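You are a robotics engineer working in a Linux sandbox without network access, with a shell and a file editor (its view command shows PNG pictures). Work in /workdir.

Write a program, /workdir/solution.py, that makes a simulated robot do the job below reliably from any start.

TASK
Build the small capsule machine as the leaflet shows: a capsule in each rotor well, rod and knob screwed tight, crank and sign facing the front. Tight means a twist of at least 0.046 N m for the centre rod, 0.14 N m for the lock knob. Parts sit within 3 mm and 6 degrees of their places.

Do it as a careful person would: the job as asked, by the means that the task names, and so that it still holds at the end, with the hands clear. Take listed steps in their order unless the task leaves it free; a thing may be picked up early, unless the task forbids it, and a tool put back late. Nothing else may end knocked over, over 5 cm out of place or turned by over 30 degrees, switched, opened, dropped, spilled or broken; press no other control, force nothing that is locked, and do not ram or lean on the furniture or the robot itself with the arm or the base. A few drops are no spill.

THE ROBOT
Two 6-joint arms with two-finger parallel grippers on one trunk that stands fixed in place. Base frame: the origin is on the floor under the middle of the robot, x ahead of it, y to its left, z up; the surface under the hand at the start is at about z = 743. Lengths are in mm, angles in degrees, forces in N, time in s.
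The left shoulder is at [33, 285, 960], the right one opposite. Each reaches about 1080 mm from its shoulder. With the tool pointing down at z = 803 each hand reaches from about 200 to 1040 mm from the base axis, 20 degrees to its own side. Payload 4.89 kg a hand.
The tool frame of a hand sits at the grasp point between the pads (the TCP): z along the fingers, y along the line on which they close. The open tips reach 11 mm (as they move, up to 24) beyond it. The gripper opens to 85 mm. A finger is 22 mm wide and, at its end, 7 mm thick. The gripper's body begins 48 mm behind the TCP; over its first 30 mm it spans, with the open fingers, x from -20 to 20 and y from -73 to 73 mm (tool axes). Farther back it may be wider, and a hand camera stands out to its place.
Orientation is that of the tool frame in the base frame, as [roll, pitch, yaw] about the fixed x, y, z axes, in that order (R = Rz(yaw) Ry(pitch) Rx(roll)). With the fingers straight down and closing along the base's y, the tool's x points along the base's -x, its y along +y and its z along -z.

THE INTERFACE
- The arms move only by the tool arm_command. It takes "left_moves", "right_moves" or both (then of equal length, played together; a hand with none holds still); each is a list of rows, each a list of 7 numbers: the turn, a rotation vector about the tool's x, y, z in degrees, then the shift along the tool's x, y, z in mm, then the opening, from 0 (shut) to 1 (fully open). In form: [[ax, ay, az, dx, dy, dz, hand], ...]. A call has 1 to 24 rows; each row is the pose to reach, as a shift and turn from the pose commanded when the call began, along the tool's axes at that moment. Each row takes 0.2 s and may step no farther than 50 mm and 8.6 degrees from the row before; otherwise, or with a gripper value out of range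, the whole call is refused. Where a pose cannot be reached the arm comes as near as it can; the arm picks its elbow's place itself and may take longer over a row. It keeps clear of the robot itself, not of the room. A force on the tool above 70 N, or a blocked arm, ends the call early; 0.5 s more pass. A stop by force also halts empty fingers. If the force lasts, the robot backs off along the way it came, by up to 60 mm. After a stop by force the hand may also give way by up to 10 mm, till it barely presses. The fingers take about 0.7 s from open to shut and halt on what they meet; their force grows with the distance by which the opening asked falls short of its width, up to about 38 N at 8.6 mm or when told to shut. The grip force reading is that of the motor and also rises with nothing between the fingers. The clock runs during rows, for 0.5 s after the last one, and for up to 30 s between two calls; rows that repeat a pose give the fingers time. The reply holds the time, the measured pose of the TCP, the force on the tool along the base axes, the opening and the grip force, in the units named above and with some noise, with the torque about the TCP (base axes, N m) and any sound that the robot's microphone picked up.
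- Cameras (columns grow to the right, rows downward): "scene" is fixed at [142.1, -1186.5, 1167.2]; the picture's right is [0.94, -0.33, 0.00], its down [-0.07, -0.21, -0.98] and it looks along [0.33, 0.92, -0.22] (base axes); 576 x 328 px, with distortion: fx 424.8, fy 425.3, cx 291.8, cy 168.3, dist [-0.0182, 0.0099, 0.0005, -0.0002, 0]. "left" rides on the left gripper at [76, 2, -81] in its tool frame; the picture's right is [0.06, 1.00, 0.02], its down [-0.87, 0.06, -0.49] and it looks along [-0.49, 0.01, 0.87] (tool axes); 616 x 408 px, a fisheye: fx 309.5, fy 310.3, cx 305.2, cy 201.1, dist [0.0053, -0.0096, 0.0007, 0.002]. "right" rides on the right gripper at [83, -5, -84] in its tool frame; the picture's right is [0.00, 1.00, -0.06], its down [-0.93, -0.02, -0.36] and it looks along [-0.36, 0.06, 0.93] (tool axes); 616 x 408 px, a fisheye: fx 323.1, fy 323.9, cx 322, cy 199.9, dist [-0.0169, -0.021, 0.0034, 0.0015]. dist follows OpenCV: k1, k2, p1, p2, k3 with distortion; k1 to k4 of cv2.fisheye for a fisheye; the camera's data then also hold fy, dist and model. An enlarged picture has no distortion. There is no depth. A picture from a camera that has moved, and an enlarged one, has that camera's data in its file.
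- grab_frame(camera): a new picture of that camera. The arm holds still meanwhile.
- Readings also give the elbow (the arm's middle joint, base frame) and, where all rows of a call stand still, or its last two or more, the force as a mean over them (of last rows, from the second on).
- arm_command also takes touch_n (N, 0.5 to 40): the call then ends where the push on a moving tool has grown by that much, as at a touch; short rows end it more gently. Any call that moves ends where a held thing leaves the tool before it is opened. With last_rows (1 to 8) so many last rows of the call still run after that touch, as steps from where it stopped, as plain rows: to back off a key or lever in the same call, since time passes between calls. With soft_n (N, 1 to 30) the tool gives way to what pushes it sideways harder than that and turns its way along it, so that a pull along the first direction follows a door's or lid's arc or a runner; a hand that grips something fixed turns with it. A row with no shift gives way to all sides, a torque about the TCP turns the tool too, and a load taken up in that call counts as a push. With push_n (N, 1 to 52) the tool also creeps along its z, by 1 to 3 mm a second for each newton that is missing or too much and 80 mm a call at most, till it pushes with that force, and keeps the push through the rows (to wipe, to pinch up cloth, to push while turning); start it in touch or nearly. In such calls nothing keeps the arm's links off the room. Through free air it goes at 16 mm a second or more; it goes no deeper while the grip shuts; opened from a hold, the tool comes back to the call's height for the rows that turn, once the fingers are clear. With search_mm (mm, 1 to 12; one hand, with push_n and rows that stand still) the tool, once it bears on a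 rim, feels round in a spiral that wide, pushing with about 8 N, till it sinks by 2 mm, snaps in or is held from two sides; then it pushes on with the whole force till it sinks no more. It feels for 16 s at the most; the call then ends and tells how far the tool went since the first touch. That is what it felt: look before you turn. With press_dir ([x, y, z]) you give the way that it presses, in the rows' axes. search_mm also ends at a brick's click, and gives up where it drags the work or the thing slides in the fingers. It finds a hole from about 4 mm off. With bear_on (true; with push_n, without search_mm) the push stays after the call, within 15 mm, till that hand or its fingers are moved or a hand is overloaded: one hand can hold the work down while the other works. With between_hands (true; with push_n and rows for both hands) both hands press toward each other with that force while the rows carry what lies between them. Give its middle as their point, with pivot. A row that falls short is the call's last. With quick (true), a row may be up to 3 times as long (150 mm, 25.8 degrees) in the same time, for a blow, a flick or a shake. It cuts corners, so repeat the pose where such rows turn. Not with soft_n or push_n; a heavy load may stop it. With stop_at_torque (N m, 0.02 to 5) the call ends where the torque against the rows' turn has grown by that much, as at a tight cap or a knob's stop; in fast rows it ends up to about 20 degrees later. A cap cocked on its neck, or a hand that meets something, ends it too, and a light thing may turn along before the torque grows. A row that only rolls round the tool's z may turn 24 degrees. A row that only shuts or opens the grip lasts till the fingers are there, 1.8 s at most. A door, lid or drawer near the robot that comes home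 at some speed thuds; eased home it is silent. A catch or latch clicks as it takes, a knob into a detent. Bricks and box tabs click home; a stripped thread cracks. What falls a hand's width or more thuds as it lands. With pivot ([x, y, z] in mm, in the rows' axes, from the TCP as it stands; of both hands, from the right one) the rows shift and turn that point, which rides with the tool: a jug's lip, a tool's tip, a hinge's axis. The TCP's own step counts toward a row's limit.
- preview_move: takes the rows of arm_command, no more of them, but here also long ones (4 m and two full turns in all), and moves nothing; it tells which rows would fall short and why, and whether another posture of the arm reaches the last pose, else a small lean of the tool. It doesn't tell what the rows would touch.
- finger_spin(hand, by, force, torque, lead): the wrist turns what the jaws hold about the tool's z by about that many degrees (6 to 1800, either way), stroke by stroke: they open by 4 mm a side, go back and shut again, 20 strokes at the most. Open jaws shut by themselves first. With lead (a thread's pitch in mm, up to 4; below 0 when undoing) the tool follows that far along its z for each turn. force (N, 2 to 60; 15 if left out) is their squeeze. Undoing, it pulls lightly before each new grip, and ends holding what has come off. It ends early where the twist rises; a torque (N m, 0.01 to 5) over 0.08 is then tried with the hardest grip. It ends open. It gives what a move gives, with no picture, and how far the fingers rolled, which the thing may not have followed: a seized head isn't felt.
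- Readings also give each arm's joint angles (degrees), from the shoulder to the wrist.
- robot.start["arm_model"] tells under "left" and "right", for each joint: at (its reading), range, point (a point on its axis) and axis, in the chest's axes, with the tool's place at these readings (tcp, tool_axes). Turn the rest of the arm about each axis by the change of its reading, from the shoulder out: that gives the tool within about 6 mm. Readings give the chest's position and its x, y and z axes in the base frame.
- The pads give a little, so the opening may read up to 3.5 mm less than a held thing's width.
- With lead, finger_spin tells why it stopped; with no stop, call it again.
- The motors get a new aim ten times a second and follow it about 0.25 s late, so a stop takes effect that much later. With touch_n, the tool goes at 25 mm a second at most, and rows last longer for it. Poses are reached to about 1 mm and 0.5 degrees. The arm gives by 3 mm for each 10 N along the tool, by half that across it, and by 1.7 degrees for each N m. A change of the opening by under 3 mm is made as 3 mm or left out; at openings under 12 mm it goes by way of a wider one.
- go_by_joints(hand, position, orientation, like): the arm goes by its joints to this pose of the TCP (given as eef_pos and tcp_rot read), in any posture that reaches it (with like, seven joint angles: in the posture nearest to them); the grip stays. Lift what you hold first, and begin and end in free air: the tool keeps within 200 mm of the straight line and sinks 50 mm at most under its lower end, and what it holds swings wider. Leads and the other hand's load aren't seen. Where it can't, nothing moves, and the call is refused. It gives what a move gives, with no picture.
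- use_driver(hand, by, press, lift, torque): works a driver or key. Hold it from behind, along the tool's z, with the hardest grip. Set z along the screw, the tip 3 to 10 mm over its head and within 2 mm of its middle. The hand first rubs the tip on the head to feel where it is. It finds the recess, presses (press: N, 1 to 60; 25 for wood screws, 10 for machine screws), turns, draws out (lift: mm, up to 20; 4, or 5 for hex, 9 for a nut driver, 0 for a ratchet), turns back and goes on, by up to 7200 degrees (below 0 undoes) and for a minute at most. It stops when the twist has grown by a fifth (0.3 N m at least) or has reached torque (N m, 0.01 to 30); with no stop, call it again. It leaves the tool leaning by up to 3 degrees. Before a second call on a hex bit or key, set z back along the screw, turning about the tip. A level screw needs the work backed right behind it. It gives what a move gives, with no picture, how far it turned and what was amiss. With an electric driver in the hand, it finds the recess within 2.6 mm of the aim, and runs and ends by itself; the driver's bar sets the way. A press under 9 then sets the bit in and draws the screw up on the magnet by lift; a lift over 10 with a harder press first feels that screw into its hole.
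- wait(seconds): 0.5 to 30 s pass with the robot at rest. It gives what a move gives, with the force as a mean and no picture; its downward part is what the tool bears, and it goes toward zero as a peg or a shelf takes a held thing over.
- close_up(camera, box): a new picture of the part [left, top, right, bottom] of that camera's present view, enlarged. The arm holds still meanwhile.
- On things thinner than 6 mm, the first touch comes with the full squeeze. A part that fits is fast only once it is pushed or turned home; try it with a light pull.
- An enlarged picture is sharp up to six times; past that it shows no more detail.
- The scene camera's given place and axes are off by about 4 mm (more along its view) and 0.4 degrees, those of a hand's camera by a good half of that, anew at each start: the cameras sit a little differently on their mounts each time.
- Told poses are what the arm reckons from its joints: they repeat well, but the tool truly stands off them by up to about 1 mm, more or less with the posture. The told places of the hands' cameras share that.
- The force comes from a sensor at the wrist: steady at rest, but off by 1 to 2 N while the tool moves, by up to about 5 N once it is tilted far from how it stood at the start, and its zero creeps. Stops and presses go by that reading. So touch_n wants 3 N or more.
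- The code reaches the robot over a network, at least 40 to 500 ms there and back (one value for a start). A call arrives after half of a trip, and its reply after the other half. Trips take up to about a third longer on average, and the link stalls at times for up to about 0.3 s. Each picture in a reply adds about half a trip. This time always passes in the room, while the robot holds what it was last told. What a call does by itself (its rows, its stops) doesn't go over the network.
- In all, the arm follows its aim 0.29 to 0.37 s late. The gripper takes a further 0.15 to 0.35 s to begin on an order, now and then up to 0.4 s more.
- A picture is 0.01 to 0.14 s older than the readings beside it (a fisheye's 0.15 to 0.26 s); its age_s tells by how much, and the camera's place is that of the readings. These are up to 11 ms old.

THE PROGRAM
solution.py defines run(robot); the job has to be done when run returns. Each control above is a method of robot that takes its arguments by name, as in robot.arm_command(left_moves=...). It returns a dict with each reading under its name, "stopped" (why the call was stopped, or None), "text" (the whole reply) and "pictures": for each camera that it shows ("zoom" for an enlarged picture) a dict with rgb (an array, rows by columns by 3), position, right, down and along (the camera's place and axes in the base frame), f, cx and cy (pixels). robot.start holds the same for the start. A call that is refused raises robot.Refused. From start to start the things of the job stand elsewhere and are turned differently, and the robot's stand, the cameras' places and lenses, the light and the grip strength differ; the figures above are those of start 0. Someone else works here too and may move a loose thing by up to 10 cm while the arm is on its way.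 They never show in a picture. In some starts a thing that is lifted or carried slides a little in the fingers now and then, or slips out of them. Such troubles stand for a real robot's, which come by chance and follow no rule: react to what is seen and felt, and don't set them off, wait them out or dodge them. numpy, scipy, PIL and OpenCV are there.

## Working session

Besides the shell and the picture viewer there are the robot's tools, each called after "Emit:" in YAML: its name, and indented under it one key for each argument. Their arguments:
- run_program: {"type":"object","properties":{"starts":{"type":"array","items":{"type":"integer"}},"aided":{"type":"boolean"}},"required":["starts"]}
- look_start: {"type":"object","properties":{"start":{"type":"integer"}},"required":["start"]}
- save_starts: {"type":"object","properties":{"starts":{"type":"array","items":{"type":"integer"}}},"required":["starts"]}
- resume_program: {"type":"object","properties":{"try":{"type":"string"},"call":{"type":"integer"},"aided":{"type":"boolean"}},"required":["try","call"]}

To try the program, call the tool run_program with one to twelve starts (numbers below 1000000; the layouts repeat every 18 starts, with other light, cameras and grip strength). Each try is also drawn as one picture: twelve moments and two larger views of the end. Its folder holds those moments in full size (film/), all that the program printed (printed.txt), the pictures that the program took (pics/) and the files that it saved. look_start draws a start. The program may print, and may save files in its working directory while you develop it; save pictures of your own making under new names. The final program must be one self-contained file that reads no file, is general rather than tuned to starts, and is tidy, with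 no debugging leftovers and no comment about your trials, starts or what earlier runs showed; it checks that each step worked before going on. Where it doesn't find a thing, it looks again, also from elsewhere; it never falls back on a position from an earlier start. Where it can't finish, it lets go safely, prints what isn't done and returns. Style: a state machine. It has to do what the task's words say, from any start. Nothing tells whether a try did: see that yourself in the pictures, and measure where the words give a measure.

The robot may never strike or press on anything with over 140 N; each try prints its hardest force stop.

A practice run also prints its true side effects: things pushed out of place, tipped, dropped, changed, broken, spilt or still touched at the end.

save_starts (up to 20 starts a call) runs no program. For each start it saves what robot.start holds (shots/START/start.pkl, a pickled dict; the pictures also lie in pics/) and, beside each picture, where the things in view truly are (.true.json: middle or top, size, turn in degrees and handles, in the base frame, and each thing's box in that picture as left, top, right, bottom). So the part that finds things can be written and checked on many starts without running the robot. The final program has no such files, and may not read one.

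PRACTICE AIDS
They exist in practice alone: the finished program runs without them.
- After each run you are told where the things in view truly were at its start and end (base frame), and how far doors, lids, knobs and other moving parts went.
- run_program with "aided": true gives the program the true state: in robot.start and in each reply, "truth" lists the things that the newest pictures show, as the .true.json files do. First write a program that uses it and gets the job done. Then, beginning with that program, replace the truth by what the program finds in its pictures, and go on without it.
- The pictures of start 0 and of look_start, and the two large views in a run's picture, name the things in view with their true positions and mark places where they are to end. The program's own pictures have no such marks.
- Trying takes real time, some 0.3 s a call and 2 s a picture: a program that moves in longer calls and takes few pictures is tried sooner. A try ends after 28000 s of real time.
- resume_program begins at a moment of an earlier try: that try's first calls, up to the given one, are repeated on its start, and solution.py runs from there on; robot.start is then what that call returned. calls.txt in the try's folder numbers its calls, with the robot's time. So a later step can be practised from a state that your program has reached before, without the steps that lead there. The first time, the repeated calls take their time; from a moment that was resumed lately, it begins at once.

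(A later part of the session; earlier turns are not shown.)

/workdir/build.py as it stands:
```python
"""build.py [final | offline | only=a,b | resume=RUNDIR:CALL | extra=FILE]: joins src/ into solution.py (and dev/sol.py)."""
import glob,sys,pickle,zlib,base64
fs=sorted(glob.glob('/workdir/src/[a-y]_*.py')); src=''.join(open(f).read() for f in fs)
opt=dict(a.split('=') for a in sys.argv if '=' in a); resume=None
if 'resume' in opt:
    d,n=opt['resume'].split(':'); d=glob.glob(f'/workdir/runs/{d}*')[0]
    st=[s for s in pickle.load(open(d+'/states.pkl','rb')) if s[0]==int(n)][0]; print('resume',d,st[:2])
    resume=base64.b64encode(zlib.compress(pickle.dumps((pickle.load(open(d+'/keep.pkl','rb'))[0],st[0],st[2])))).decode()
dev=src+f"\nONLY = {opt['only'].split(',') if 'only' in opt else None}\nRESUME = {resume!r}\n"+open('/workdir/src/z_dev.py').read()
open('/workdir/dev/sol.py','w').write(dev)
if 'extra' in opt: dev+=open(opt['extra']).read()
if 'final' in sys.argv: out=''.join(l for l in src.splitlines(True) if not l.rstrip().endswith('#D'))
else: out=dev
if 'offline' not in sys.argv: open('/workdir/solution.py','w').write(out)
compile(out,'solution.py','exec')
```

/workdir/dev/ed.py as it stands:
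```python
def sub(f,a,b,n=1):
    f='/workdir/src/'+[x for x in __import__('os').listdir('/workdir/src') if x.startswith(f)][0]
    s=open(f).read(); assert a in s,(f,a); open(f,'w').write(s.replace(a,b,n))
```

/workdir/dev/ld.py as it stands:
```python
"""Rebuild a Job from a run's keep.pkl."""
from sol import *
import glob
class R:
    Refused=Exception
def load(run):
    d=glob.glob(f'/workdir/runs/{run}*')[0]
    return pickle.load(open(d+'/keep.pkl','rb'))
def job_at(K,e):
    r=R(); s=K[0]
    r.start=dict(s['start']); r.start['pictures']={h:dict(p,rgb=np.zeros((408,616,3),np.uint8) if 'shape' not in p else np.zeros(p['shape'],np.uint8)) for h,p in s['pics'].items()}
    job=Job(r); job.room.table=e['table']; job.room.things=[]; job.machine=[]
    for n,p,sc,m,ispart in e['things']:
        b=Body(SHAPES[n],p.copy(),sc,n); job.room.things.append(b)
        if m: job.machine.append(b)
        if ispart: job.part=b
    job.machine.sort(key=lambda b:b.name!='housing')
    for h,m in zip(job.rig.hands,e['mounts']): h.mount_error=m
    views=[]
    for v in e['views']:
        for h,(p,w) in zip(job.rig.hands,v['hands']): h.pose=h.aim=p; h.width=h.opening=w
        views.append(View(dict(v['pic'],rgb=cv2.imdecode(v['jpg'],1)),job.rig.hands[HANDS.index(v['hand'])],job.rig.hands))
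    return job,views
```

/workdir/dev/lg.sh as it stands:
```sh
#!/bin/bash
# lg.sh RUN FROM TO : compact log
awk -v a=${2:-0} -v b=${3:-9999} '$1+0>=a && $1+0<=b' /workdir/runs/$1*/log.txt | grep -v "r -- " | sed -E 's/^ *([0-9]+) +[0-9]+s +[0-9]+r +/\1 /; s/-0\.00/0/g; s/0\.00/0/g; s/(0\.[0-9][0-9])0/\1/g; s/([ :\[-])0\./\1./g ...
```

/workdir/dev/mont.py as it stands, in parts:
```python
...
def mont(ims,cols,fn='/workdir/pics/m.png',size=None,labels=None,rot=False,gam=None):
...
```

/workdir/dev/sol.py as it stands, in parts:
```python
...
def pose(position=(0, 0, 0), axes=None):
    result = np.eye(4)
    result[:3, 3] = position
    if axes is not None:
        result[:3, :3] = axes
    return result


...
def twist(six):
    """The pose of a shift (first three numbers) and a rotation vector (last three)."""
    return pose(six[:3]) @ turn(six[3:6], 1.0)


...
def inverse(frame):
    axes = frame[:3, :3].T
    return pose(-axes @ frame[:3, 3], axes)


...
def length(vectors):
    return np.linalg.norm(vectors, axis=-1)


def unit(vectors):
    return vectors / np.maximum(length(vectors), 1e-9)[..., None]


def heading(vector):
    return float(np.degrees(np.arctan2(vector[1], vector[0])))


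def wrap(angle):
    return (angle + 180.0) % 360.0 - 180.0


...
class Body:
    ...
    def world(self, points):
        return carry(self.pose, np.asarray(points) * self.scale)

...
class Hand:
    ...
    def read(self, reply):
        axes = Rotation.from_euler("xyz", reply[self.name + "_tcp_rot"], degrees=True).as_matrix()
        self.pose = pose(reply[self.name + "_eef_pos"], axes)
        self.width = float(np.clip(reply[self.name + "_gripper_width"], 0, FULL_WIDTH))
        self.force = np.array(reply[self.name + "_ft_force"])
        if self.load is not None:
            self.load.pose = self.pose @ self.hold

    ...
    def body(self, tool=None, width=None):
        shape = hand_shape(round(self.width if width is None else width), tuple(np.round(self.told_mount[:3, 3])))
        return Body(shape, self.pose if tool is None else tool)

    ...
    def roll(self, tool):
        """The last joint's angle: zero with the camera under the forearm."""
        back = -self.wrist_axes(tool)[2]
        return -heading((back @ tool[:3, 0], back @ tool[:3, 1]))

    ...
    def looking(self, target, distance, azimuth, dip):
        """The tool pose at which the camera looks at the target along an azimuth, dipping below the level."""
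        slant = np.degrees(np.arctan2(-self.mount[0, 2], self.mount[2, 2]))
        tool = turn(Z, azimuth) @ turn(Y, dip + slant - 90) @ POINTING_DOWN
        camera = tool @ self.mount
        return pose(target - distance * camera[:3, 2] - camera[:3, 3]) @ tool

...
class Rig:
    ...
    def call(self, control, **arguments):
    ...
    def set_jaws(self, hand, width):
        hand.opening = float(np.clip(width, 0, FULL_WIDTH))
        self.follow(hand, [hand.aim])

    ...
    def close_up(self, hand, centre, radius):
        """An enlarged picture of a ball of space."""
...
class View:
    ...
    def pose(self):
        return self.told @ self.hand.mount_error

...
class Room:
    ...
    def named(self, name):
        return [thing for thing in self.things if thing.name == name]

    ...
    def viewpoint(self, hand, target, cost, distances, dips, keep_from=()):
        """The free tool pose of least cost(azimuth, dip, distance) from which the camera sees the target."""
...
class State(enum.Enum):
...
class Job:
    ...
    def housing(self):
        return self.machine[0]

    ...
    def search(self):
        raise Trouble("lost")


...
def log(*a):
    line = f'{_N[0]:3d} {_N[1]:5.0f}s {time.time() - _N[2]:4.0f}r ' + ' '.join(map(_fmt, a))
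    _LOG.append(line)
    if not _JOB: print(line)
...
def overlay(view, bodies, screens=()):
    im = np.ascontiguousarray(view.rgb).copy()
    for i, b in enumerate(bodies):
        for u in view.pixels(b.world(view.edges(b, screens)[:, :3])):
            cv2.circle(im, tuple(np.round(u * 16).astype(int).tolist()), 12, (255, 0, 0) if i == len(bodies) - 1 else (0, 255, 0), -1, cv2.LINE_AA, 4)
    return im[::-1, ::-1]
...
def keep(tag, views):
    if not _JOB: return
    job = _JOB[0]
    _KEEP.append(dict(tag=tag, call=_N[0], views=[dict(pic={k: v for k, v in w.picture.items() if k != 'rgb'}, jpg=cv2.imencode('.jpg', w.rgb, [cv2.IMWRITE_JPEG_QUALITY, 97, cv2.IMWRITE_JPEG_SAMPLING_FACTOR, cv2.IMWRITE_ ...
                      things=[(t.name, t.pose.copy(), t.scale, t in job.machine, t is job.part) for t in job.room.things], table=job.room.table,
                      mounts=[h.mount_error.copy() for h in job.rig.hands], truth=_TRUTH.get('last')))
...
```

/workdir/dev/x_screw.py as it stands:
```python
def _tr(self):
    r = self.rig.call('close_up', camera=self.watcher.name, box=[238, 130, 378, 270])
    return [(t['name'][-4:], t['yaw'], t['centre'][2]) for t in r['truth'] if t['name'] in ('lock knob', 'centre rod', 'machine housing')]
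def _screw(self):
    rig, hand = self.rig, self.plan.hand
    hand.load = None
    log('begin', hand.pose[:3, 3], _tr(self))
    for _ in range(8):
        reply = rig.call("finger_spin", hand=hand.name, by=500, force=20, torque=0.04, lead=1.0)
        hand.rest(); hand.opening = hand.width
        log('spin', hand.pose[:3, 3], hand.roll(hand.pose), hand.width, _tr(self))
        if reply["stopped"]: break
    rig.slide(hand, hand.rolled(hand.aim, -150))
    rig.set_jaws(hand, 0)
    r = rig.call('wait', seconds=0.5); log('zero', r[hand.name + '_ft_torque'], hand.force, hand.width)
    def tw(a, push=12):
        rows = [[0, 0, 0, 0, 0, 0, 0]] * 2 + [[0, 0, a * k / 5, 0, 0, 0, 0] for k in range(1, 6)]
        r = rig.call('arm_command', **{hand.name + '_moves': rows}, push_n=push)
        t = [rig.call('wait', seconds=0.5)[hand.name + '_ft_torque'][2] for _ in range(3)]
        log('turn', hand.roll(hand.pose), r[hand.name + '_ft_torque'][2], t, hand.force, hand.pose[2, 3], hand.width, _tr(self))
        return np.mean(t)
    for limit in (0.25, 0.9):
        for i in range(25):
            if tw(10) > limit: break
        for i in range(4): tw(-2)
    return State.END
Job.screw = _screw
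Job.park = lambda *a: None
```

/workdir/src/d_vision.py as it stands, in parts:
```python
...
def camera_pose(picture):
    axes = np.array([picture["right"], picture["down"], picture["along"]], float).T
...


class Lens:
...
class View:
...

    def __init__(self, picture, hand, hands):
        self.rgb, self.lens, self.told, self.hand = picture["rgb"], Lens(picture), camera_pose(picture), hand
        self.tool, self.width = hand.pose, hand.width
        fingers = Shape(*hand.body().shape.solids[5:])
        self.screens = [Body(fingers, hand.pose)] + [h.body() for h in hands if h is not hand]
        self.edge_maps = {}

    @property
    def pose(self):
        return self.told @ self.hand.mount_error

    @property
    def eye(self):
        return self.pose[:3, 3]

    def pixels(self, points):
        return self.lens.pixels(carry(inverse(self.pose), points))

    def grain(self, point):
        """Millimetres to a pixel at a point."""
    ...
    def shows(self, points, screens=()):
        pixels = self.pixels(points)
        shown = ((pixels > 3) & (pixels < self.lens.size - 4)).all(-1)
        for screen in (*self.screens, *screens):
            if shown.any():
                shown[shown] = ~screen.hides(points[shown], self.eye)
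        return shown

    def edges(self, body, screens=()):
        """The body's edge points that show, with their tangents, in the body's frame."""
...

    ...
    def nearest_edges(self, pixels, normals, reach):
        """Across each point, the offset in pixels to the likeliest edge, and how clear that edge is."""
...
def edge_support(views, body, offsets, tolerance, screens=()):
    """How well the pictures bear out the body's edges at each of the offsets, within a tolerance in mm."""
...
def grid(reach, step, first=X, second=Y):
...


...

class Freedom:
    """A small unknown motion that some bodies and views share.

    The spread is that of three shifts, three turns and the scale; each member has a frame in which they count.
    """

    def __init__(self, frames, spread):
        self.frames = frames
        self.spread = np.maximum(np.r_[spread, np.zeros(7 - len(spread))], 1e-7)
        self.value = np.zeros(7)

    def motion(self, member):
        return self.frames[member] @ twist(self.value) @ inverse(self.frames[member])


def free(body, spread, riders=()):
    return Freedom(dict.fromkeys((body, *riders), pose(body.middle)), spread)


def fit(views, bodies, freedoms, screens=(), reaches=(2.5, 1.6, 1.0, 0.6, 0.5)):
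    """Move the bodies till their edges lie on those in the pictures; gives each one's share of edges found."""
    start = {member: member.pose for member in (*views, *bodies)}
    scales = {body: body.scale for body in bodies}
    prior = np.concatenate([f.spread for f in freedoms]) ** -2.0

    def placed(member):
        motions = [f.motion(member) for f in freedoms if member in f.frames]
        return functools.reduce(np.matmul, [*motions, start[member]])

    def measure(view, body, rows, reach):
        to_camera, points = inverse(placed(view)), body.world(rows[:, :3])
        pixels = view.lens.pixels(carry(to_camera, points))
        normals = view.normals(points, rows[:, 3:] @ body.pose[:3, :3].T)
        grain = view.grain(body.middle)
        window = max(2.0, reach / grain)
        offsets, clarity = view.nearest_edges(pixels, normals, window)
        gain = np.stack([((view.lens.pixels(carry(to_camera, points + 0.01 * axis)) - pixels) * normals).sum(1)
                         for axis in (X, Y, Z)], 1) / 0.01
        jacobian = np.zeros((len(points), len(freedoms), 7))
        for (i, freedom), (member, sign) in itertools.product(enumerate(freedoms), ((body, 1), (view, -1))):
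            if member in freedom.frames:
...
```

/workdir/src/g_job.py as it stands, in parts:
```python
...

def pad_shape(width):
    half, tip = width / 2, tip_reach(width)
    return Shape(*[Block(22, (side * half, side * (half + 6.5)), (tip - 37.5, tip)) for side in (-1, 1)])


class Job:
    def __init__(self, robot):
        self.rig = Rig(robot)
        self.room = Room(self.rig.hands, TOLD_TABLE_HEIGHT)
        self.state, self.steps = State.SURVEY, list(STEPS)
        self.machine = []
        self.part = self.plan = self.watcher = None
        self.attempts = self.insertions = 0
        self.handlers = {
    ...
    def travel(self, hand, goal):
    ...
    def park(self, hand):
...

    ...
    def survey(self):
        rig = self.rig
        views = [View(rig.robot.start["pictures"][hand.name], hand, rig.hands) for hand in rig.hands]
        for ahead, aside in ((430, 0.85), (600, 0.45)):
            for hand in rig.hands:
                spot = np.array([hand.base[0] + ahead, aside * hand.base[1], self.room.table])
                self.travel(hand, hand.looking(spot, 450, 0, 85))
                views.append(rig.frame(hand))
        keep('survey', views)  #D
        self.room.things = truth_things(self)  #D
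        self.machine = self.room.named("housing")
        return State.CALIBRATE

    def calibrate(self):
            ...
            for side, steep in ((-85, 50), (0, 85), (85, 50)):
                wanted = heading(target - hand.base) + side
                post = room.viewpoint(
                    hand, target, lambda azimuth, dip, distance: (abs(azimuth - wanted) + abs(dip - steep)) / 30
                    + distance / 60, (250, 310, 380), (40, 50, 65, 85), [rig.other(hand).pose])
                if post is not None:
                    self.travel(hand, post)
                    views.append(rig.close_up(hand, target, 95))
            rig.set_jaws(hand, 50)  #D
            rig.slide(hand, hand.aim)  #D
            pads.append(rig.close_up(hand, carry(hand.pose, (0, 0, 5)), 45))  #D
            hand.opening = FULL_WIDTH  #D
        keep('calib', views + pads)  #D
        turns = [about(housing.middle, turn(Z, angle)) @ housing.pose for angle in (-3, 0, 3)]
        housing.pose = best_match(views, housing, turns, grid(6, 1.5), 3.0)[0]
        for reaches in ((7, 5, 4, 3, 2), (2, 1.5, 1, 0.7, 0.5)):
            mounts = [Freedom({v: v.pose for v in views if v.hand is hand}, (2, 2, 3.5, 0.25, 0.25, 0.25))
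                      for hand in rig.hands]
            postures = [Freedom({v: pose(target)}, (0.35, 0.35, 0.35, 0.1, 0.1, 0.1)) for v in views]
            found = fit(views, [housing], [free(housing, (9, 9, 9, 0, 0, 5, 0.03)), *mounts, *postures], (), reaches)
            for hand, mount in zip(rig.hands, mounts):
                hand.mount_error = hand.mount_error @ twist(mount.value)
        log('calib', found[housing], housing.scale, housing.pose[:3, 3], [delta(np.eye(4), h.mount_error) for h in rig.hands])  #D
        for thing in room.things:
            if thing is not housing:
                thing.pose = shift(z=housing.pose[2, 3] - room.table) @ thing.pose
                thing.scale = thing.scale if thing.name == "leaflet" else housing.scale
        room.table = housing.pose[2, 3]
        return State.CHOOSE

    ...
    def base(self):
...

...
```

```bash
cd /workdir && python3 - <<'EOF'
s=open('dev/x_screw.py').read()
i=s.index("    def tw(")
s=s[:i]+'''    def tw(a, push=12):
        rows = [[0, 0, 0, 0, 0, 0, 0]] * 2 + [[0, 0, a * k / 5, 0, 0, 0, 0] for k in range(1, 6)]
        r = rig.call('arm_command', **{hand.name + '_moves': rows}, push_n=push)
        log('turn', hand.roll(hand.pose), r[hand.name + '_ft_torque'][2], hand.force, hand.pose[2, 3], [t[1] for t in _tr(self)])
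        return r[hand.name + '_ft_torque'][2]
    n = 0
    for i in range(16):
        n += tw(6) > 0.2
        if n > 3: break
    for i in range(4): tw(-3)
    for i in range(2): tw(-20)
    for i in range(3):
        rows = [[0, 0, 0, 0, 0, 0, 0]] * 2 + [[0, 0, 2.5 * k, 0, 0, 0, 0] for k in range(1, 23)]
        r = rig.call('arm_command', **{hand.name + '_moves': rows}, push_n=12, stop_at_torque=0.12)
        log('stop', hand.roll(hand.pose), r[hand.name + '_ft_torque'][2], hand.force, hand.pose[2, 3], [t[1] for t in _tr(self)])
    return State.END
Job.screw = _screw
Job.park = lambda *a: None
'''
open('dev/x_screw.py','w').write(s.replace('by=500','by=1800').replace('torque=0.04','torque=0.03'))
EOF
python3 build.py extra=dev/x_screw.py resume=009_start12:105
```

```text
resume /workdir/runs/009_start12 (105, 'SCREW')
```

Emit:
resume_program:
  try: "009_start12"
  call: 105
  aided: true

```text
start 12: the program ran to its end; ended at 395 s after 36 calls; force stops 0; side effects: wr spindle is still touched; picture: runs/011_start12/film.png
truly, at the start (base frame, mm): machine housing middle [577.0, 23.0, 791.0], turned -93.0 degrees; prize scoop middle [446.0, -13.0, 747.0], turned 106.0 degrees; coin plate middle [505.0, -452.0, 745.0], turned 41.0 degrees; capsule rotor middle [380.0, 149.0, 750.0], turned -14.0 degrees; mini capsule middle [477.0, 266.0, 749.0], turned 112.0 degrees; mini capsule middle [550.0, 262.0, 758.0], turned -159.0 degrees; mini capsule middle [542.0, 226.0, 758.0], turned 175.0 degrees; mini capsule middle [534.0, 189.0, 758.0], turned -65.0 degrees; rotor guard middle [414.0, 344.0, 746.0], turned -129.0 degrees; capsule hopper middle [609.0, -139.0, 777.0], turned -148.0 degrees; hopper cover middle [809.0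, -288.0, 747.0], turned 84.0 degrees; header sign middle [507.0, -259.0, 764.0], turned 131.0 degrees; centre rod middle [526.0, 153.0, 786.0], turned 69.0 degrees; lock knob middle [362.0, 382.0, 746.0], turned 147.0 degrees; leaflet middle [726.0, 401.0, 875.0], turned -68.0 degrees; capsule holder middle [543.0, 231.0, 744.0], turned -103.0 degrees
truly, at the end (base frame, mm): machine housing middle [578.0, 22.0, 791.0], turned -97.0 degrees; prize scoop middle [541.0, 26.0, 752.0], turned 83.0 degrees; coin plate middle [514.0, 29.0, 796.0], turned -97.0 degrees; capsule rotor middle [581.0, 21.0, 834.0], turned -7.0 degrees; mini capsule middle [477.0, 266.0, 749.0], turned 112.0 degrees; mini capsule middle [550.0, 262.0, 758.0], turned -159.0 degrees; mini capsule middle [542.0, 226.0, 758.0], turned 175.0 degrees; mini capsule middle [534.0, 189.0, 758.0], turned -65.0 degrees; rotor guard middle [414.0, 344.0, 746.0], turned -129.0 degrees; capsule hopper middle [609.0, -139.0, 777.0], turned -148.0 degrees; hopper cover middle [809.0, -288.0, 747.0], turned 84.0 degrees; header sign middle [507.0, -259.0, 764.0], turned 131.0 degrees; centre rod middle [582.0, 21.0, 883.0], turned -16.0 degrees; lock knob middle [362.0, 382.0, 746.0], turned 147.0 degrees; capsule holder middle [543.0, 231.0, 744.0], turned -103.0 degrees; slotted holder middle [480.0, -228.0, 744.0], turned -49.0 degrees
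141   394s  214r end; left to do: (rod capsule capsule capsule capsule guard hopper cover knob sign) cpu 1.015
```

```bash
cd /workdir && dev/lg.sh 011 | cut -c1-190
```

```text
106 begin [581.20 23.50 917.80] ((sing -93.0 791.0) ( rod 60.0 890.0) (knob 147.0 746.0))
107 > finger_spin (fingers rolled: 1040.0 strokes: 7)
108 spin [581.10 21.60 913.80] 148.3 17.2 ((sing -96.0 791.0) ( rod 100.0 886.0) (knob 147.0 746.0))
109 > finger_spin (fingers rolled: 794.0 strokes: 7 stopped: the twist at the wrist rose to the torque asked for)
110 spin [581.10 21.30 911.50] 16.0 18.0 ((sing -97.0 791.0) ( rod -7.0 883.0) (knob 147.0 746.0))
113 zero (-.07 -.05 -.03) [.60 .90 -.30] 11.5
115 turn -144.1 .06 [-2.60 2.60 9.90] 911.4 (-97.0 -13.0 147.0)
117 turn -138.5 .31 [-1.80 1.80 12.60] 911.4 (-97.0 -17.0 147.0)
119 turn -132.6 .28 [-1.70 1.50 9.90] 911.3 (-97.0 -17.0 147.0)
121 turn -126.3 .26 [.20 -1.70 11.80] 911.3 (-97.0 -17.0 147.0)
123 turn -120.6 .35 [-2.60 -.70 11.70] 911.2 (-97.0 -17.0 147.0)
125 turn -122.7 -.04 [.50 -1.60 11.40] 911.3 (-97.0 -15.0 147.0)
127 turn -125.7 -.06 [-2.10 -.30 12.70] 911.3 (-97.0 -12.0 147.0)
129 turn -129.0 -.04 [-1.50 -.30 12.60] 911.3 (-97.0 -9.0 147.0)
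131 turn -131.7 -.03 [1.90 .80 10.40] 911.3 (-97.0 -7.0 147.0)
133 turn -152.0 .02 [.30 1.30 11.70] 911.4 (-97.0 13.0 147.0)
135 turn -171.9 00 [.40 1.00 11.90] 911.5 (-97.0 33.0 147.0)
136 > arm_command (stopped in row 24 (left hand): the torque grew by the amount asked; the commanded pose is now the measured one)
137 stop -120.8 -.03 [.40 1.00 .50] 911.3 (-97.0 -15.0 147.0)
138 > arm_command (stopped in row 5 (left hand): the torque grew by the amount asked; the commanded pose is now the measured one)
139 stop -117.8 -.04 [-.20 0 .70] 911.2 (-97.0 -15.0 147.0)
140 > arm_command (stopped in row 6 (left hand): the torque grew by the amount asked; the commanded pose is now the measured one)
141 stop -114.8 -.04 [0 -.40 .20] 911.2 (-97.0 -16.0 147.0)
141 end; left to do: (rod capsule capsule capsule capsule guard hopper cover knob sign) cpu 1.015
```

```bash
cd /workdir/dev && python3 - <<'EOF'
from ed import sub
s=open('/workdir/src/d_vision.py').read()
i=s.index('class Freedom:')
s=s[:i]+'''class Freedom:
    """A small unknown motion that some bodies and views share.

    The spread is that of three shifts, three turns and the scale; each member has a frame in which they count.
    """

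    def __init__(self, frames, spread):
        self.frames, self.spread, self.value = frames, spread, np.zeros(7)

    def stiffness(self):
        return np.maximum(np.r_[self.spread, np.zeros(7 - len(self.spread))], 1e-4) ** -2.0

    def move_to(self, value):
        step = twist(value) @ inverse(twist(self.value))
        for member, frame in self.frames.items():
            member.pose = frame @ step @ inverse(frame) @ member.pose
            if isinstance(member, Body) and len(self.spread) == 7:
                member.scale *= 1 + value[6] - self.value[6]
        self.value = value


def free(body, spread, riders=()):
    return Freedom(dict.fromkeys((body, *riders), pose(body.middle)), spread)


FINE = (2.5, 1.6, 1.0, 0.6, 0.5)


def fit(views, bodies, freedoms, screens=(), reaches=FINE):
    """Use the freedoms to lay the bodies' edges on those in the pictures; gives each one's share of edges found."""
    prior = np.concatenate([f.stiffness() for f in freedoms])

    def measure(view, body, rows, reach):
        points = body.world(rows[:, :3])
        pixels, normals = view.pixels(points), view.normals(points, rows[:, 3:] @ body.pose[:3, :3].T)
        grain = view.grain(body.middle)
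        window = max(2.0, reach / grain)
        offsets, clarity = view.nearest_edges(pixels, normals, window)
        gain = np.stack([((view.pixels(points + 0.01 * axis) - pixels) * normals).sum(1) / 0.01
                         for axis in (X, Y, Z)], 1)
        jacobian = np.zeros((len(points), len(freedoms), 7))
        for (i, freedom), (member, sign) in itertools.product(enumerate(freedoms), ((body, 1), (view, -1))):
            if member in freedom.frames:
                axes, lever = freedom.frames[member][:3, :3], points - freedom.frames[member][:3, 3]
                growth = (gain * (points - body.pose[:3, 3])).sum(1) * (len(freedom.spread) == 7)
                jacobian[:, i] += sign * np.c_[gain @ axes, np.radians(np.cross(lever, gain) @ axes), growth]
        error = np.hypot(0.7, 0.25 / grain)
        return np.c_[offsets / error, clarity, np.full(len(points), 0.3 * window / error),
                     np.full(len(points), bodies.index(body)), jacobian.reshape(len(points), -1) / error]

    for round_, reach in enumerate(reaches):
        if round_ in (0, 2):
            shown = [(view, body, view.edges(body, (*bodies, *screens))) for view in views for body in bodies]
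        table = [measure(view, body, rows, reach) for view, body, rows in shown if len(rows)]
        if not table:
            return dict.fromkeys(bodies, 0.0)
        table = np.vstack(table)
        (offsets, clarity, softness, owner), jacobian = table[:, :4].T, table[:, 4:]
        values = np.concatenate([f.value for f in freedoms])
        change = np.zeros(len(values))
        for _ in range(8):
            weights = clarity / (1 + ((offsets - jacobian @ change) / softness) ** 2) ** 2
            change = np.linalg.solve(jacobian.T @ (jacobian * weights[:, None]) + np.diag(prior),
                                     jacobian.T @ (weights * offsets) - prior * values)
        for freedom, value in zip(freedoms, (values + change).reshape(-1, 7)):
            freedom.move_to(value)
    found = (clarity > 0.3) & (np.abs(offsets - jacobian @ change) < 1.7 * softness)
    return {body: found[owner == i].sum() / max(20, (owner == i).sum()) for i, body in enumerate(bodies)}


def lock_on(view, bodies, centre, screens=(), reach=9.0, ranges=(0,), turns=(0,)):
    """Shift and turn a view till it agrees with the bodies; gives that freedom and the first body's share found."""
    freedom, trials = Freedom({view: pose(centre)}, (9, 9, 9, 0.3, 0.3, 4)), []
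    offsets = grid(reach, 1.0, view.pose[:3, 0], view.pose[:3, 1])
    for farther, angle in itertools.product(ranges, turns):
        freedom.move_to(np.r_[farther * unit(view.eye - centre), 0, 0, angle, 0])
        support = sum(body.radius * edge_support([view], body, offsets, 1.2, screens) for body in bodies)
        trials.append((support.max(), freedom.value - np.r_[offsets[support.argmax()], 0, 0, 0, 0]))
    freedom.move_to(max(trials, key=lambda trial: trial[0])[1])
    return freedom, fit([view], bodies, [freedom], screens, (1.8, 1.3, 0.9, 0.6, 0.5))[bodies[0]]
'''
open('/workdir/src/d_vision.py','w').write(s)
sub('d_','''        self.rgb, self.lens, self.told, self.hand = picture["rgb"], Lens(picture), camera_pose(picture), hand
        self.tool, self.width = hand.pose, hand.width
''','''        self.rgb, self.lens, self.hand = picture["rgb"], Lens(picture), hand
        self.pose = camera_pose(picture) @ hand.mount_error
''')
sub('d_','''    @property
    def pose(self):
        return self.told @ self.hand.mount_error

''','')
sub('d_','''        for screen in (*self.screens, *screens):
            if shown.any():
''','''        rays = unit(points - self.eye)
        for screen in dict.fromkeys((*self.screens, *screens)):
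            if (length(np.cross(rays[shown], screen.middle - self.eye)) < screen.radius).any():
''')
EOF
cd .. && python3 build.py offline && cd dev && cat > t2.py <<'EOF'
from ld import *
import sys
for run in sys.argv[1:]:
    K=load(run); e=[e for e in K if e['tag']=='calib'][0]
    job,views=job_at(K,e); views=views[:-2]; housing=job.housing; target=housing.world((0,0,70)); t=time.time()
    print('truth',housing.scale,housing.pose[:3,3],heading(housing.pose[:3,0]))
    L=[lock_on(v,[housing],target,job.room.things,10,(-12,-6,0,6,12),(-2,0,2)) for v in views]
    for f,s in L: print(f.value,round(s,2))
    postures=[f for f,_ in L]
    for f in postures: f.spread=(.35,.35,.35,.1,.1,.1)
    mounts = [Freedom({v: v.pose for v in views if v.hand is hand}, (2, 2, 3.5, 0.25, 0.25, 0.25)) for hand in job.rig.hands]
    found = fit(views, [housing], [free(housing, (9, 9, 9, 0, 0, 5, 0.03)), *mounts, *postures], job.room.things, (1,1,1,.7,.5))
    print(found[housing],housing.scale,housing.pose[:3,3],heading(housing.pose[:3,0]),[m.value for m in mounts],time.time()-t)
    for f in postures: print(f.value)
EOF
python3 t2.py 009_start7 009_start12
```

```text
truth 0.9224137931034483 [579.61 -59.55 737.98] -10.0
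[-0.45  2.63  2.9  -0.17  0.28 -0.    0.  ] 0.77
[-1.65 -1.44 -1.15  0.1   0.05  0.12  0.  ] 0.4
[-0.29 -2.81  2.99  0.2  -0.44  0.02  0.  ] 0.78
[-1.   -1.38  0.49 -0.2  -0.02  0.39  0.  ] 0.91
[ 2.18  1.87 -0.55  0.11 -0.09  0.46  0.  ] 0.79
[-0.6   4.59  1.43  0.54  0.    0.48  0.  ] 0.82
0.7411431270666037 0.9075432719535138 [580.39 -60.32 740.95] -10.273653960947051 [array([-0.69, -0.04, -0.22, -0.38, -0.3 ,  0.12,  0.  ]), array([-1.5 ,  2.09,  3.23, -0.29, -0.06, -0.21,  0.  ])] 1.8576741218566895
[ 0.81 -0.68  0.5  -0.01 -0.07  0.01  0.  ]
[-0.21 -0.26 -1.31 -0.08  0.02 -0.04  0.  ]
[ 0.05 -1.03  0.56  0.02 -0.08  0.03  0.  ]
[-0.16  0.42 -0.45  0.11 -0.   -0.02  0.  ]
[-0.64  0.36  0.22  0.01  0.05 -0.03  0.  ]
[ 0.16  1.19  0.48  0.19 -0.02  0.06  0.  ]
truth 0.9827586206896551 [580.73  22.8  735.57] -93.0
[ 1.64  2.3   1.37 -0.33  0.    0.31  0.  ] 0.79
[-2.05  1.47  3.42  0.31 -0.01  0.14  0.  ] 0.84
[-3.31 -2.69  1.22  0.38  0.04  0.33  0.  ] 0.83
[ 0.79 -0.32 -3.33 -0.32 -0.08  0.58  0.  ] 0.83
[-2.27 -1.15 -2.81 -0.28 -0.32  0.6   0.  ] 0.84
[-1.33 -1.21 -3.96  0.17 -0.04  0.57  0.  ] 0.85
0.828692779613025 0.9804457967200043 [581.25  23.28 735.56] -93.42657239832894 [array([-0.31, -2.77, -2.56, -0.17,  0.17,  0.24,  0.  ]), array([ 1.24, -2.85,  3.55, -0.16, -0.06, -0.19,  0.  ])] 1.937549352645874
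[-0.4   0.25  0.02 -0.02  0.1  -0.02  0.  ]
[-0.05  0.17  0.18  0.13  0.03 -0.07  0.  ]
[-0.23  0.29 -0.12  0.07 -0.05  0.01  0.  ]
[ 0.35 -0.17  0.17 -0.08 -0.1   0.04  0.  ]
[ 0.23 -0.17  0.21 -0.11 -0.05  0.01  0.  ]
[ 0.09 -0.36 -0.46 -0.05  0.    0.03  0.  ]
```

```bash
cd /workdir/dev && cat >> t2.py <<'EOF'
    from mont import mont
    mont([overlay(v,[housing],job.room.things) for v in views],3,size=500)
EOF
python3 t2.py 009_start7 >/dev/null
```

```text
(no output)
```

View /workdir/pics/m.png

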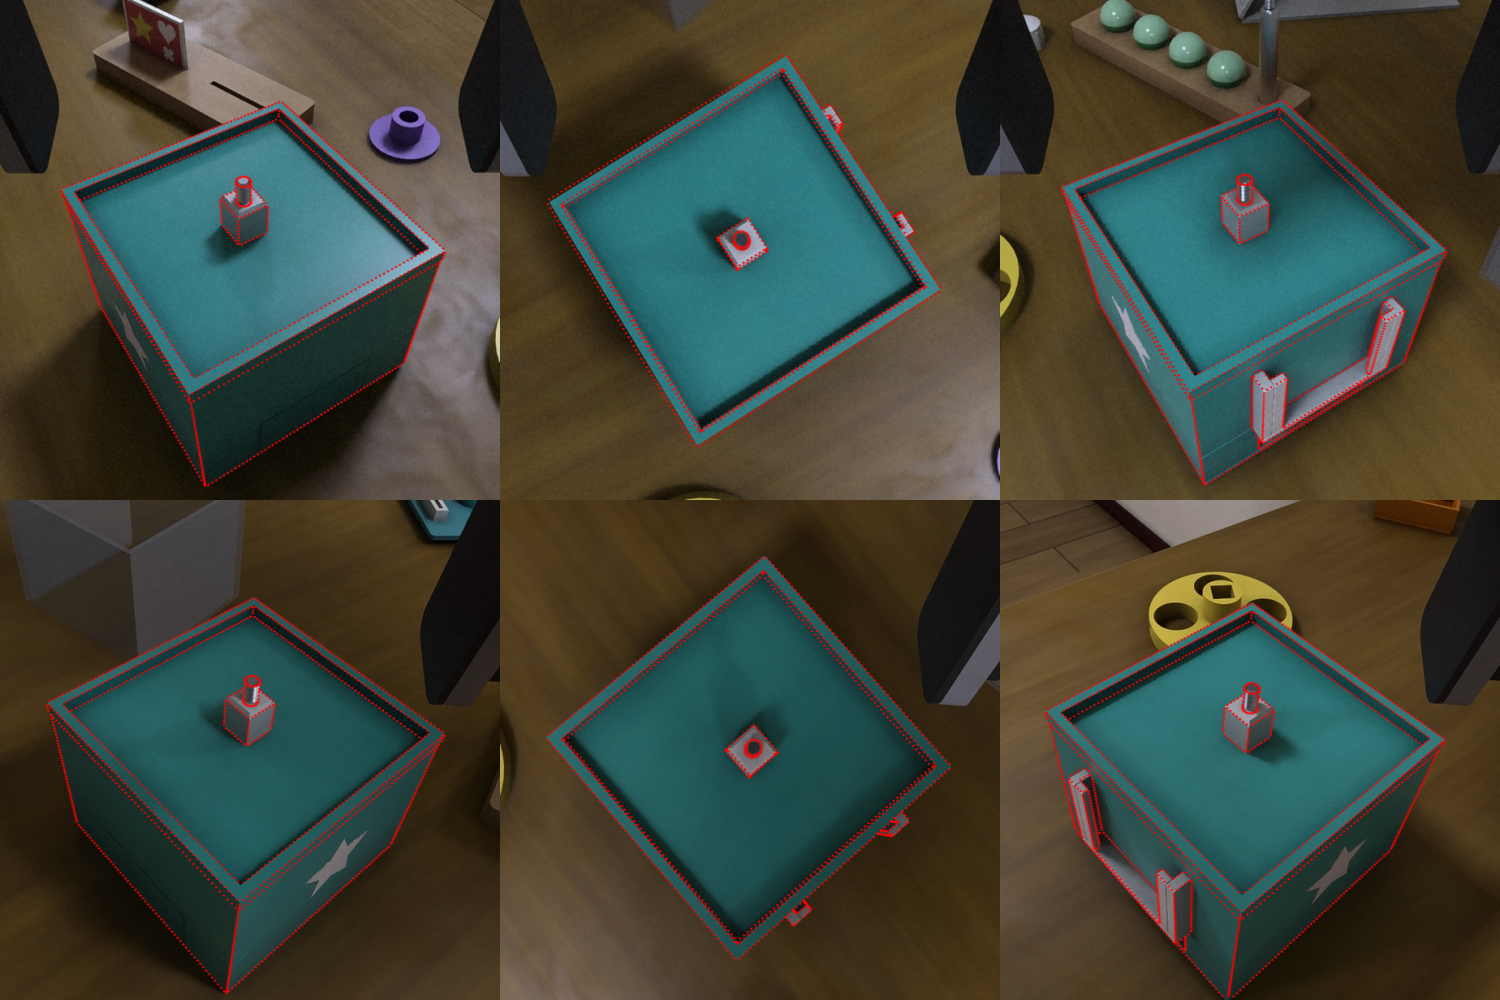

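```bash
cd /workdir/dev && cat > t3.py <<'EOF'
from ld import *
K=load('009_start7'); e=[e for e in K if e['tag']=='calib'][0]
job,views=job_at(K,e); housing=job.housing; target=housing.world((0,0,70)); v=views[1]; p=v.pose
for r in range(-18,19,3):
    v.pose=p; offs=grid(10,1.,v.pose[:3,0],v.pose[:3,1])
    v.pose=pose(r*unit(v.eye-target))@p; sup=edge_support([v],housing,offs,1.2); v.pose=p
    f,s=lock_on(v,[housing],target,job.room.things,10,(r,)); print(r,sup.max().round(2),offs[sup.argmax()],f.value,round(s,2))
EOF
python3 t3.py
```

```text
-18 0.39 [1.35 1.48 0.02] [ -0.1   -2.4  -19.25  -0.12   0.02   0.08   0.  ] 0.35
-15 0.4 [1.35 1.48 0.02] [ -0.07  -2.39 -13.72  -0.13  -0.04   0.08   0.  ] 0.3
-12 0.4 [4.78 3.76 0.15] [-3.95 -4.3  -8.54 -0.16  0.32  0.08  0.  ] 0.47
-9 0.45 [3.37 3.69 0.06] [-2.56 -4.31 -7.18 -0.19  0.    0.1   0.  ] 0.4
-6 0.48 [3.37 3.69 0.06] [-3.2  -3.56 -4.89 -0.18  0.02  0.08  0.  ] 0.5
-3 0.48 [2.7  2.95 0.04] [-2.3  -2.31  0.4  -0.09 -0.01  0.08  0.  ] 0.47
0 0.56 [1.35 1.48 0.02] [-1.65 -1.44 -1.15  0.1   0.05  0.12  0.  ] 0.4
3 0.57 [1.35 1.48 0.02] [-1.62 -1.44  4.2  -0.11 -0.05  0.1   0.  ] 0.78
6 0.56 [1.35 1.48 0.02] [-1.62 -1.44  4.2  -0.11 -0.05  0.1   0.  ] 0.78
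9 0.52 [1.35 1.48 0.02] [-1.62 -1.44  4.2  -0.11 -0.05  0.1   0.  ] 0.78
12 0.48 [4.11 3.02 0.14] [-4.93 -2.64 13.74 -0.13 -0.01  0.09  0.  ] 0.52
15 0.47 [4.11 3.02 0.14] [-4.93 -2.65 13.74 -0.14 -0.02  0.09  0.  ] 0.52
18 0.44 [2.76 1.54 0.12] [-4.61 -1.02 14.14 -0.06  0.22  0.09  0.  ] 0.45
```

```bash
cd /workdir/dev && python3 - <<'EOF'
from ed import sub
s=open('/workdir/src/d_vision.py').read()
i=s.index('def lock_on(')
s=s[:i]+'''def search(views, bodies, freedom, guesses, offsets, screens=(), tolerance=1.2, tries=3):
    """Fit from the most promising guesses for a freedom, each at its best offset; gives the first body's share."""
    sign, trials, results = 1 if bodies[0] in freedom.frames else -1, [], []
    for guess in guesses:
        freedom.move_to(np.r_[guess, np.zeros(7 - len(guess))])
        support = sum(body.radius * edge_support(views, body, offsets, tolerance, screens) for body in bodies)
        trials.append((support.max(), freedom.value + np.r_[sign * offsets[support.argmax()], 0, 0, 0, 0]))
    for _, value in sorted(trials, key=lambda trial: -trial[0])[:tries]:
        freedom.move_to(value)
        found = fit(views, bodies, [freedom], screens, np.geomspace(1.5 * tolerance, 0.5, 5))
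        results.append((found[bodies[0]], freedom.value))
    share, value = max(results, key=lambda result: result[0])
    freedom.move_to(value)
    return share


def turns_about(axis, angles):
    return [np.r_[0, 0, 0, angle * axis] for angle in angles]


def lock_on(view, bodies, centre, screens, reach, ranges, angles):
    """Shift and turn a view till it agrees with the bodies; gives that freedom and the first body's share."""
    freedom = Freedom({view: pose(centre)}, (9, 9, 9, 0.3, 0.3, 9))
    guesses = [np.r_[farther * unit(view.eye - centre), 0, 0, angle] for farther in ranges for angle in angles]
    return freedom, search([view], bodies, freedom, guesses, grid(reach, 1.0, *view.pose[:3, :2].T), screens, tries=4)
'''
open('/workdir/src/d_vision.py','w').write(s)
EOF
cd .. && python3 build.py offline && cd dev && python3 - <<'EOF'
from ld import *
ims=[]
for run in ('009_start7','009_start12'):
    K=load(run); e=[e for e in K if e['tag']=='survey'][0]
    ims+=[cv2.imdecode(v['jpg'],1) for v in e['views']]
cv2.imwrite('/workdir/pics/m.png',np.vstack([np.hstack([ims[i+k] for k in (0,2,4)]) for i in (0,1,6,7)])[...,::-1])
EOF
```

```text
(no output)
```

View /workdir/pics/m.png

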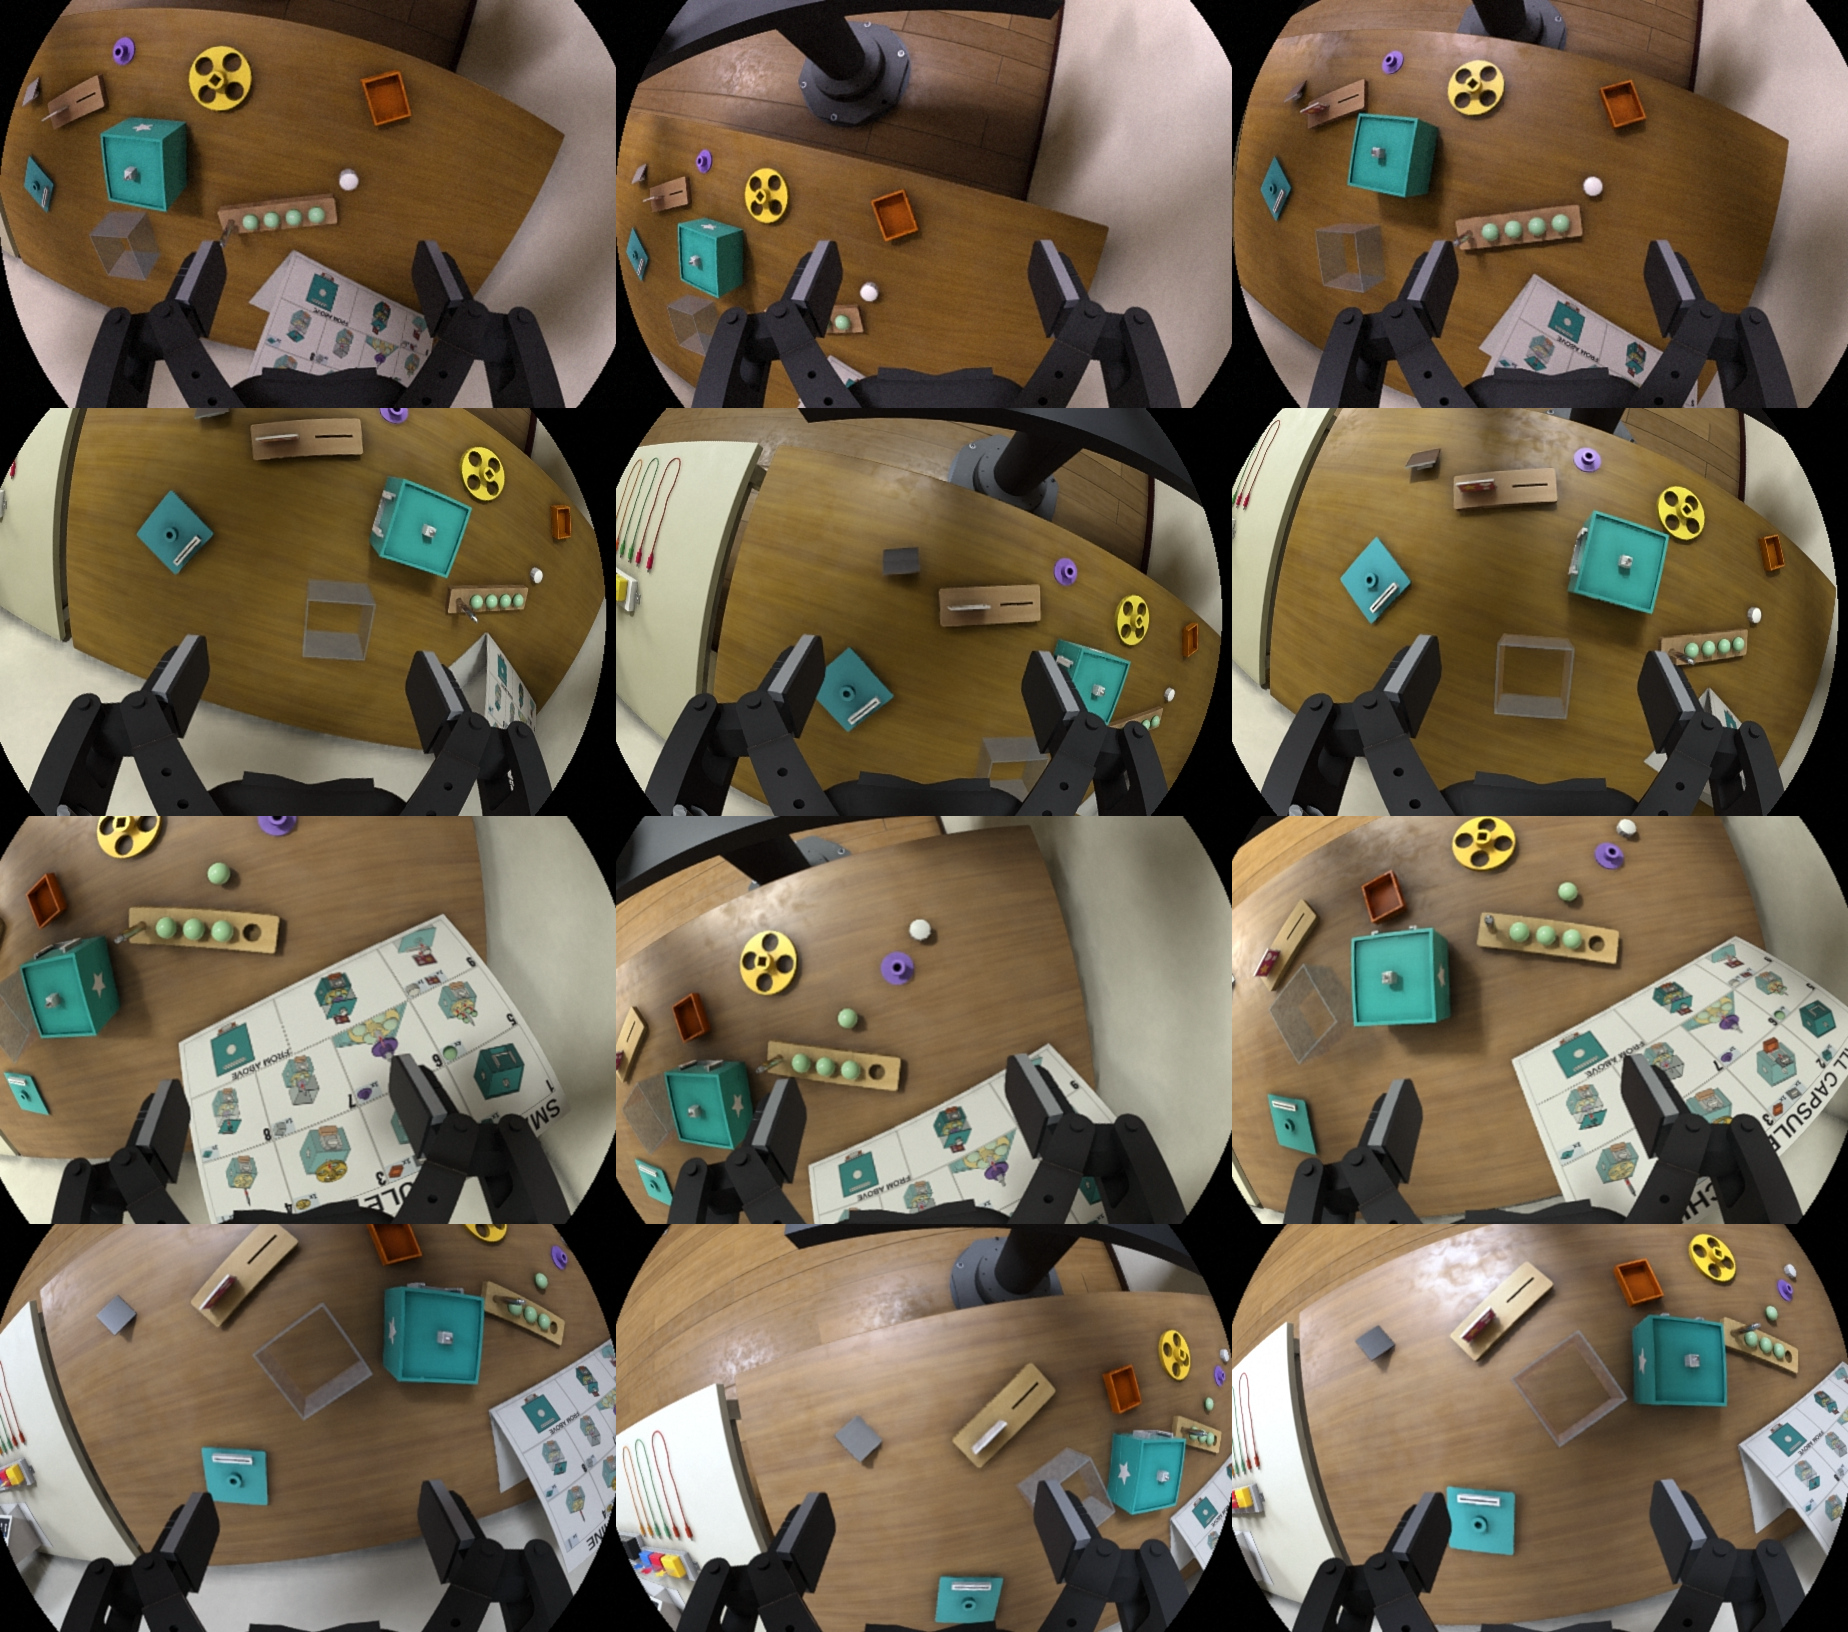

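```bash
cd /workdir/dev && python3 - <<'EOF'
from ed import sub
s=open('/workdir/src/g_job.py').read()
i=s.index('def pad_shape'); j=s.index('class Job'); s=s[:i]+s[j:]
i=s.index("            rig.set_jaws(hand, 50)  #D"); j=s.index("        log('calib'")
s=s[:i]+'''        keep('calib', views)  #D
        locks = {view: lock_on(view, [housing], target, room.things, 10, range(-16, 17, 4), (0,)) for view in views}
        views = [view for view, (_, share) in locks.items() if share > 0.6]
        log('locks', [share for _, share in locks.values()])  #D
        postures = [locks[view][0] for view in views]
        for posture in postures:
            posture.spread = (0.35, 0.35, 0.35, 0.1, 0.1, 0.1)
        mounts = [Freedom({view: view.pose for view in views if view.hand is hand}, (2, 2, 3.5, 0.25, 0.25, 0.25))
                  for hand in rig.hands]
        found = fit(views, [housing], [free(housing, (9, 9, 9, 0, 0, 5, 0.03)), *mounts, *postures], room.things,
                    (1, 1, 1, 0.7, 0.5))
        for hand, mount in zip(rig.hands, mounts):
            hand.mount_error = hand.mount_error @ twist(mount.value)
'''+s[j:]
open('/workdir/src/g_job.py','w').write(s)
sub('g_','''        for ahead, aside in ((430, 0.85), (600, 0.45)):
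            for hand in rig.hands:
                spot = np.array([hand.base[0] + ahead, aside * hand.base[1], self.room.table])
                self.travel(hand, hand.looking(spot, 450, 0, 85))
''','''        for ahead, aside, dip in ((820, 0.4, 60), (820, 0.9, 60), (450, 0.9, 75), (450, 0.4, 75)):
            for hand in rig.hands:
                spot = np.array([hand.base[0] + ahead, aside * hand.base[1], self.room.table])
                self.travel(hand, hand.looking(spot, 460 / np.sin(np.radians(dip)), 0, dip))
''')
EOF
cat > x_survey.py <<'EOF'

def _choose(self):
    for lf in self.room.named('leaflet'):
        hand = self.rig.hands[0]; self.park(self.rig.hands[1]); face = heading(lf.pose[:3, 1])
        post = self.room.viewpoint(hand, lf.world((0, -10, 230)), lambda a, d, r: abs(wrap(a - face)) / 20 + d / 100 - r / 300, (380, 450), (25, 40))
        if post is not None:
            self.travel(hand, post); keep('leaflet', [self.rig.close_up(hand, lf.middle, 230)])
    return State.END
Job.choose = _choose
EOF
cd ..; python3 build.py extra=dev/x_survey.py
```

```text
(no output)
```

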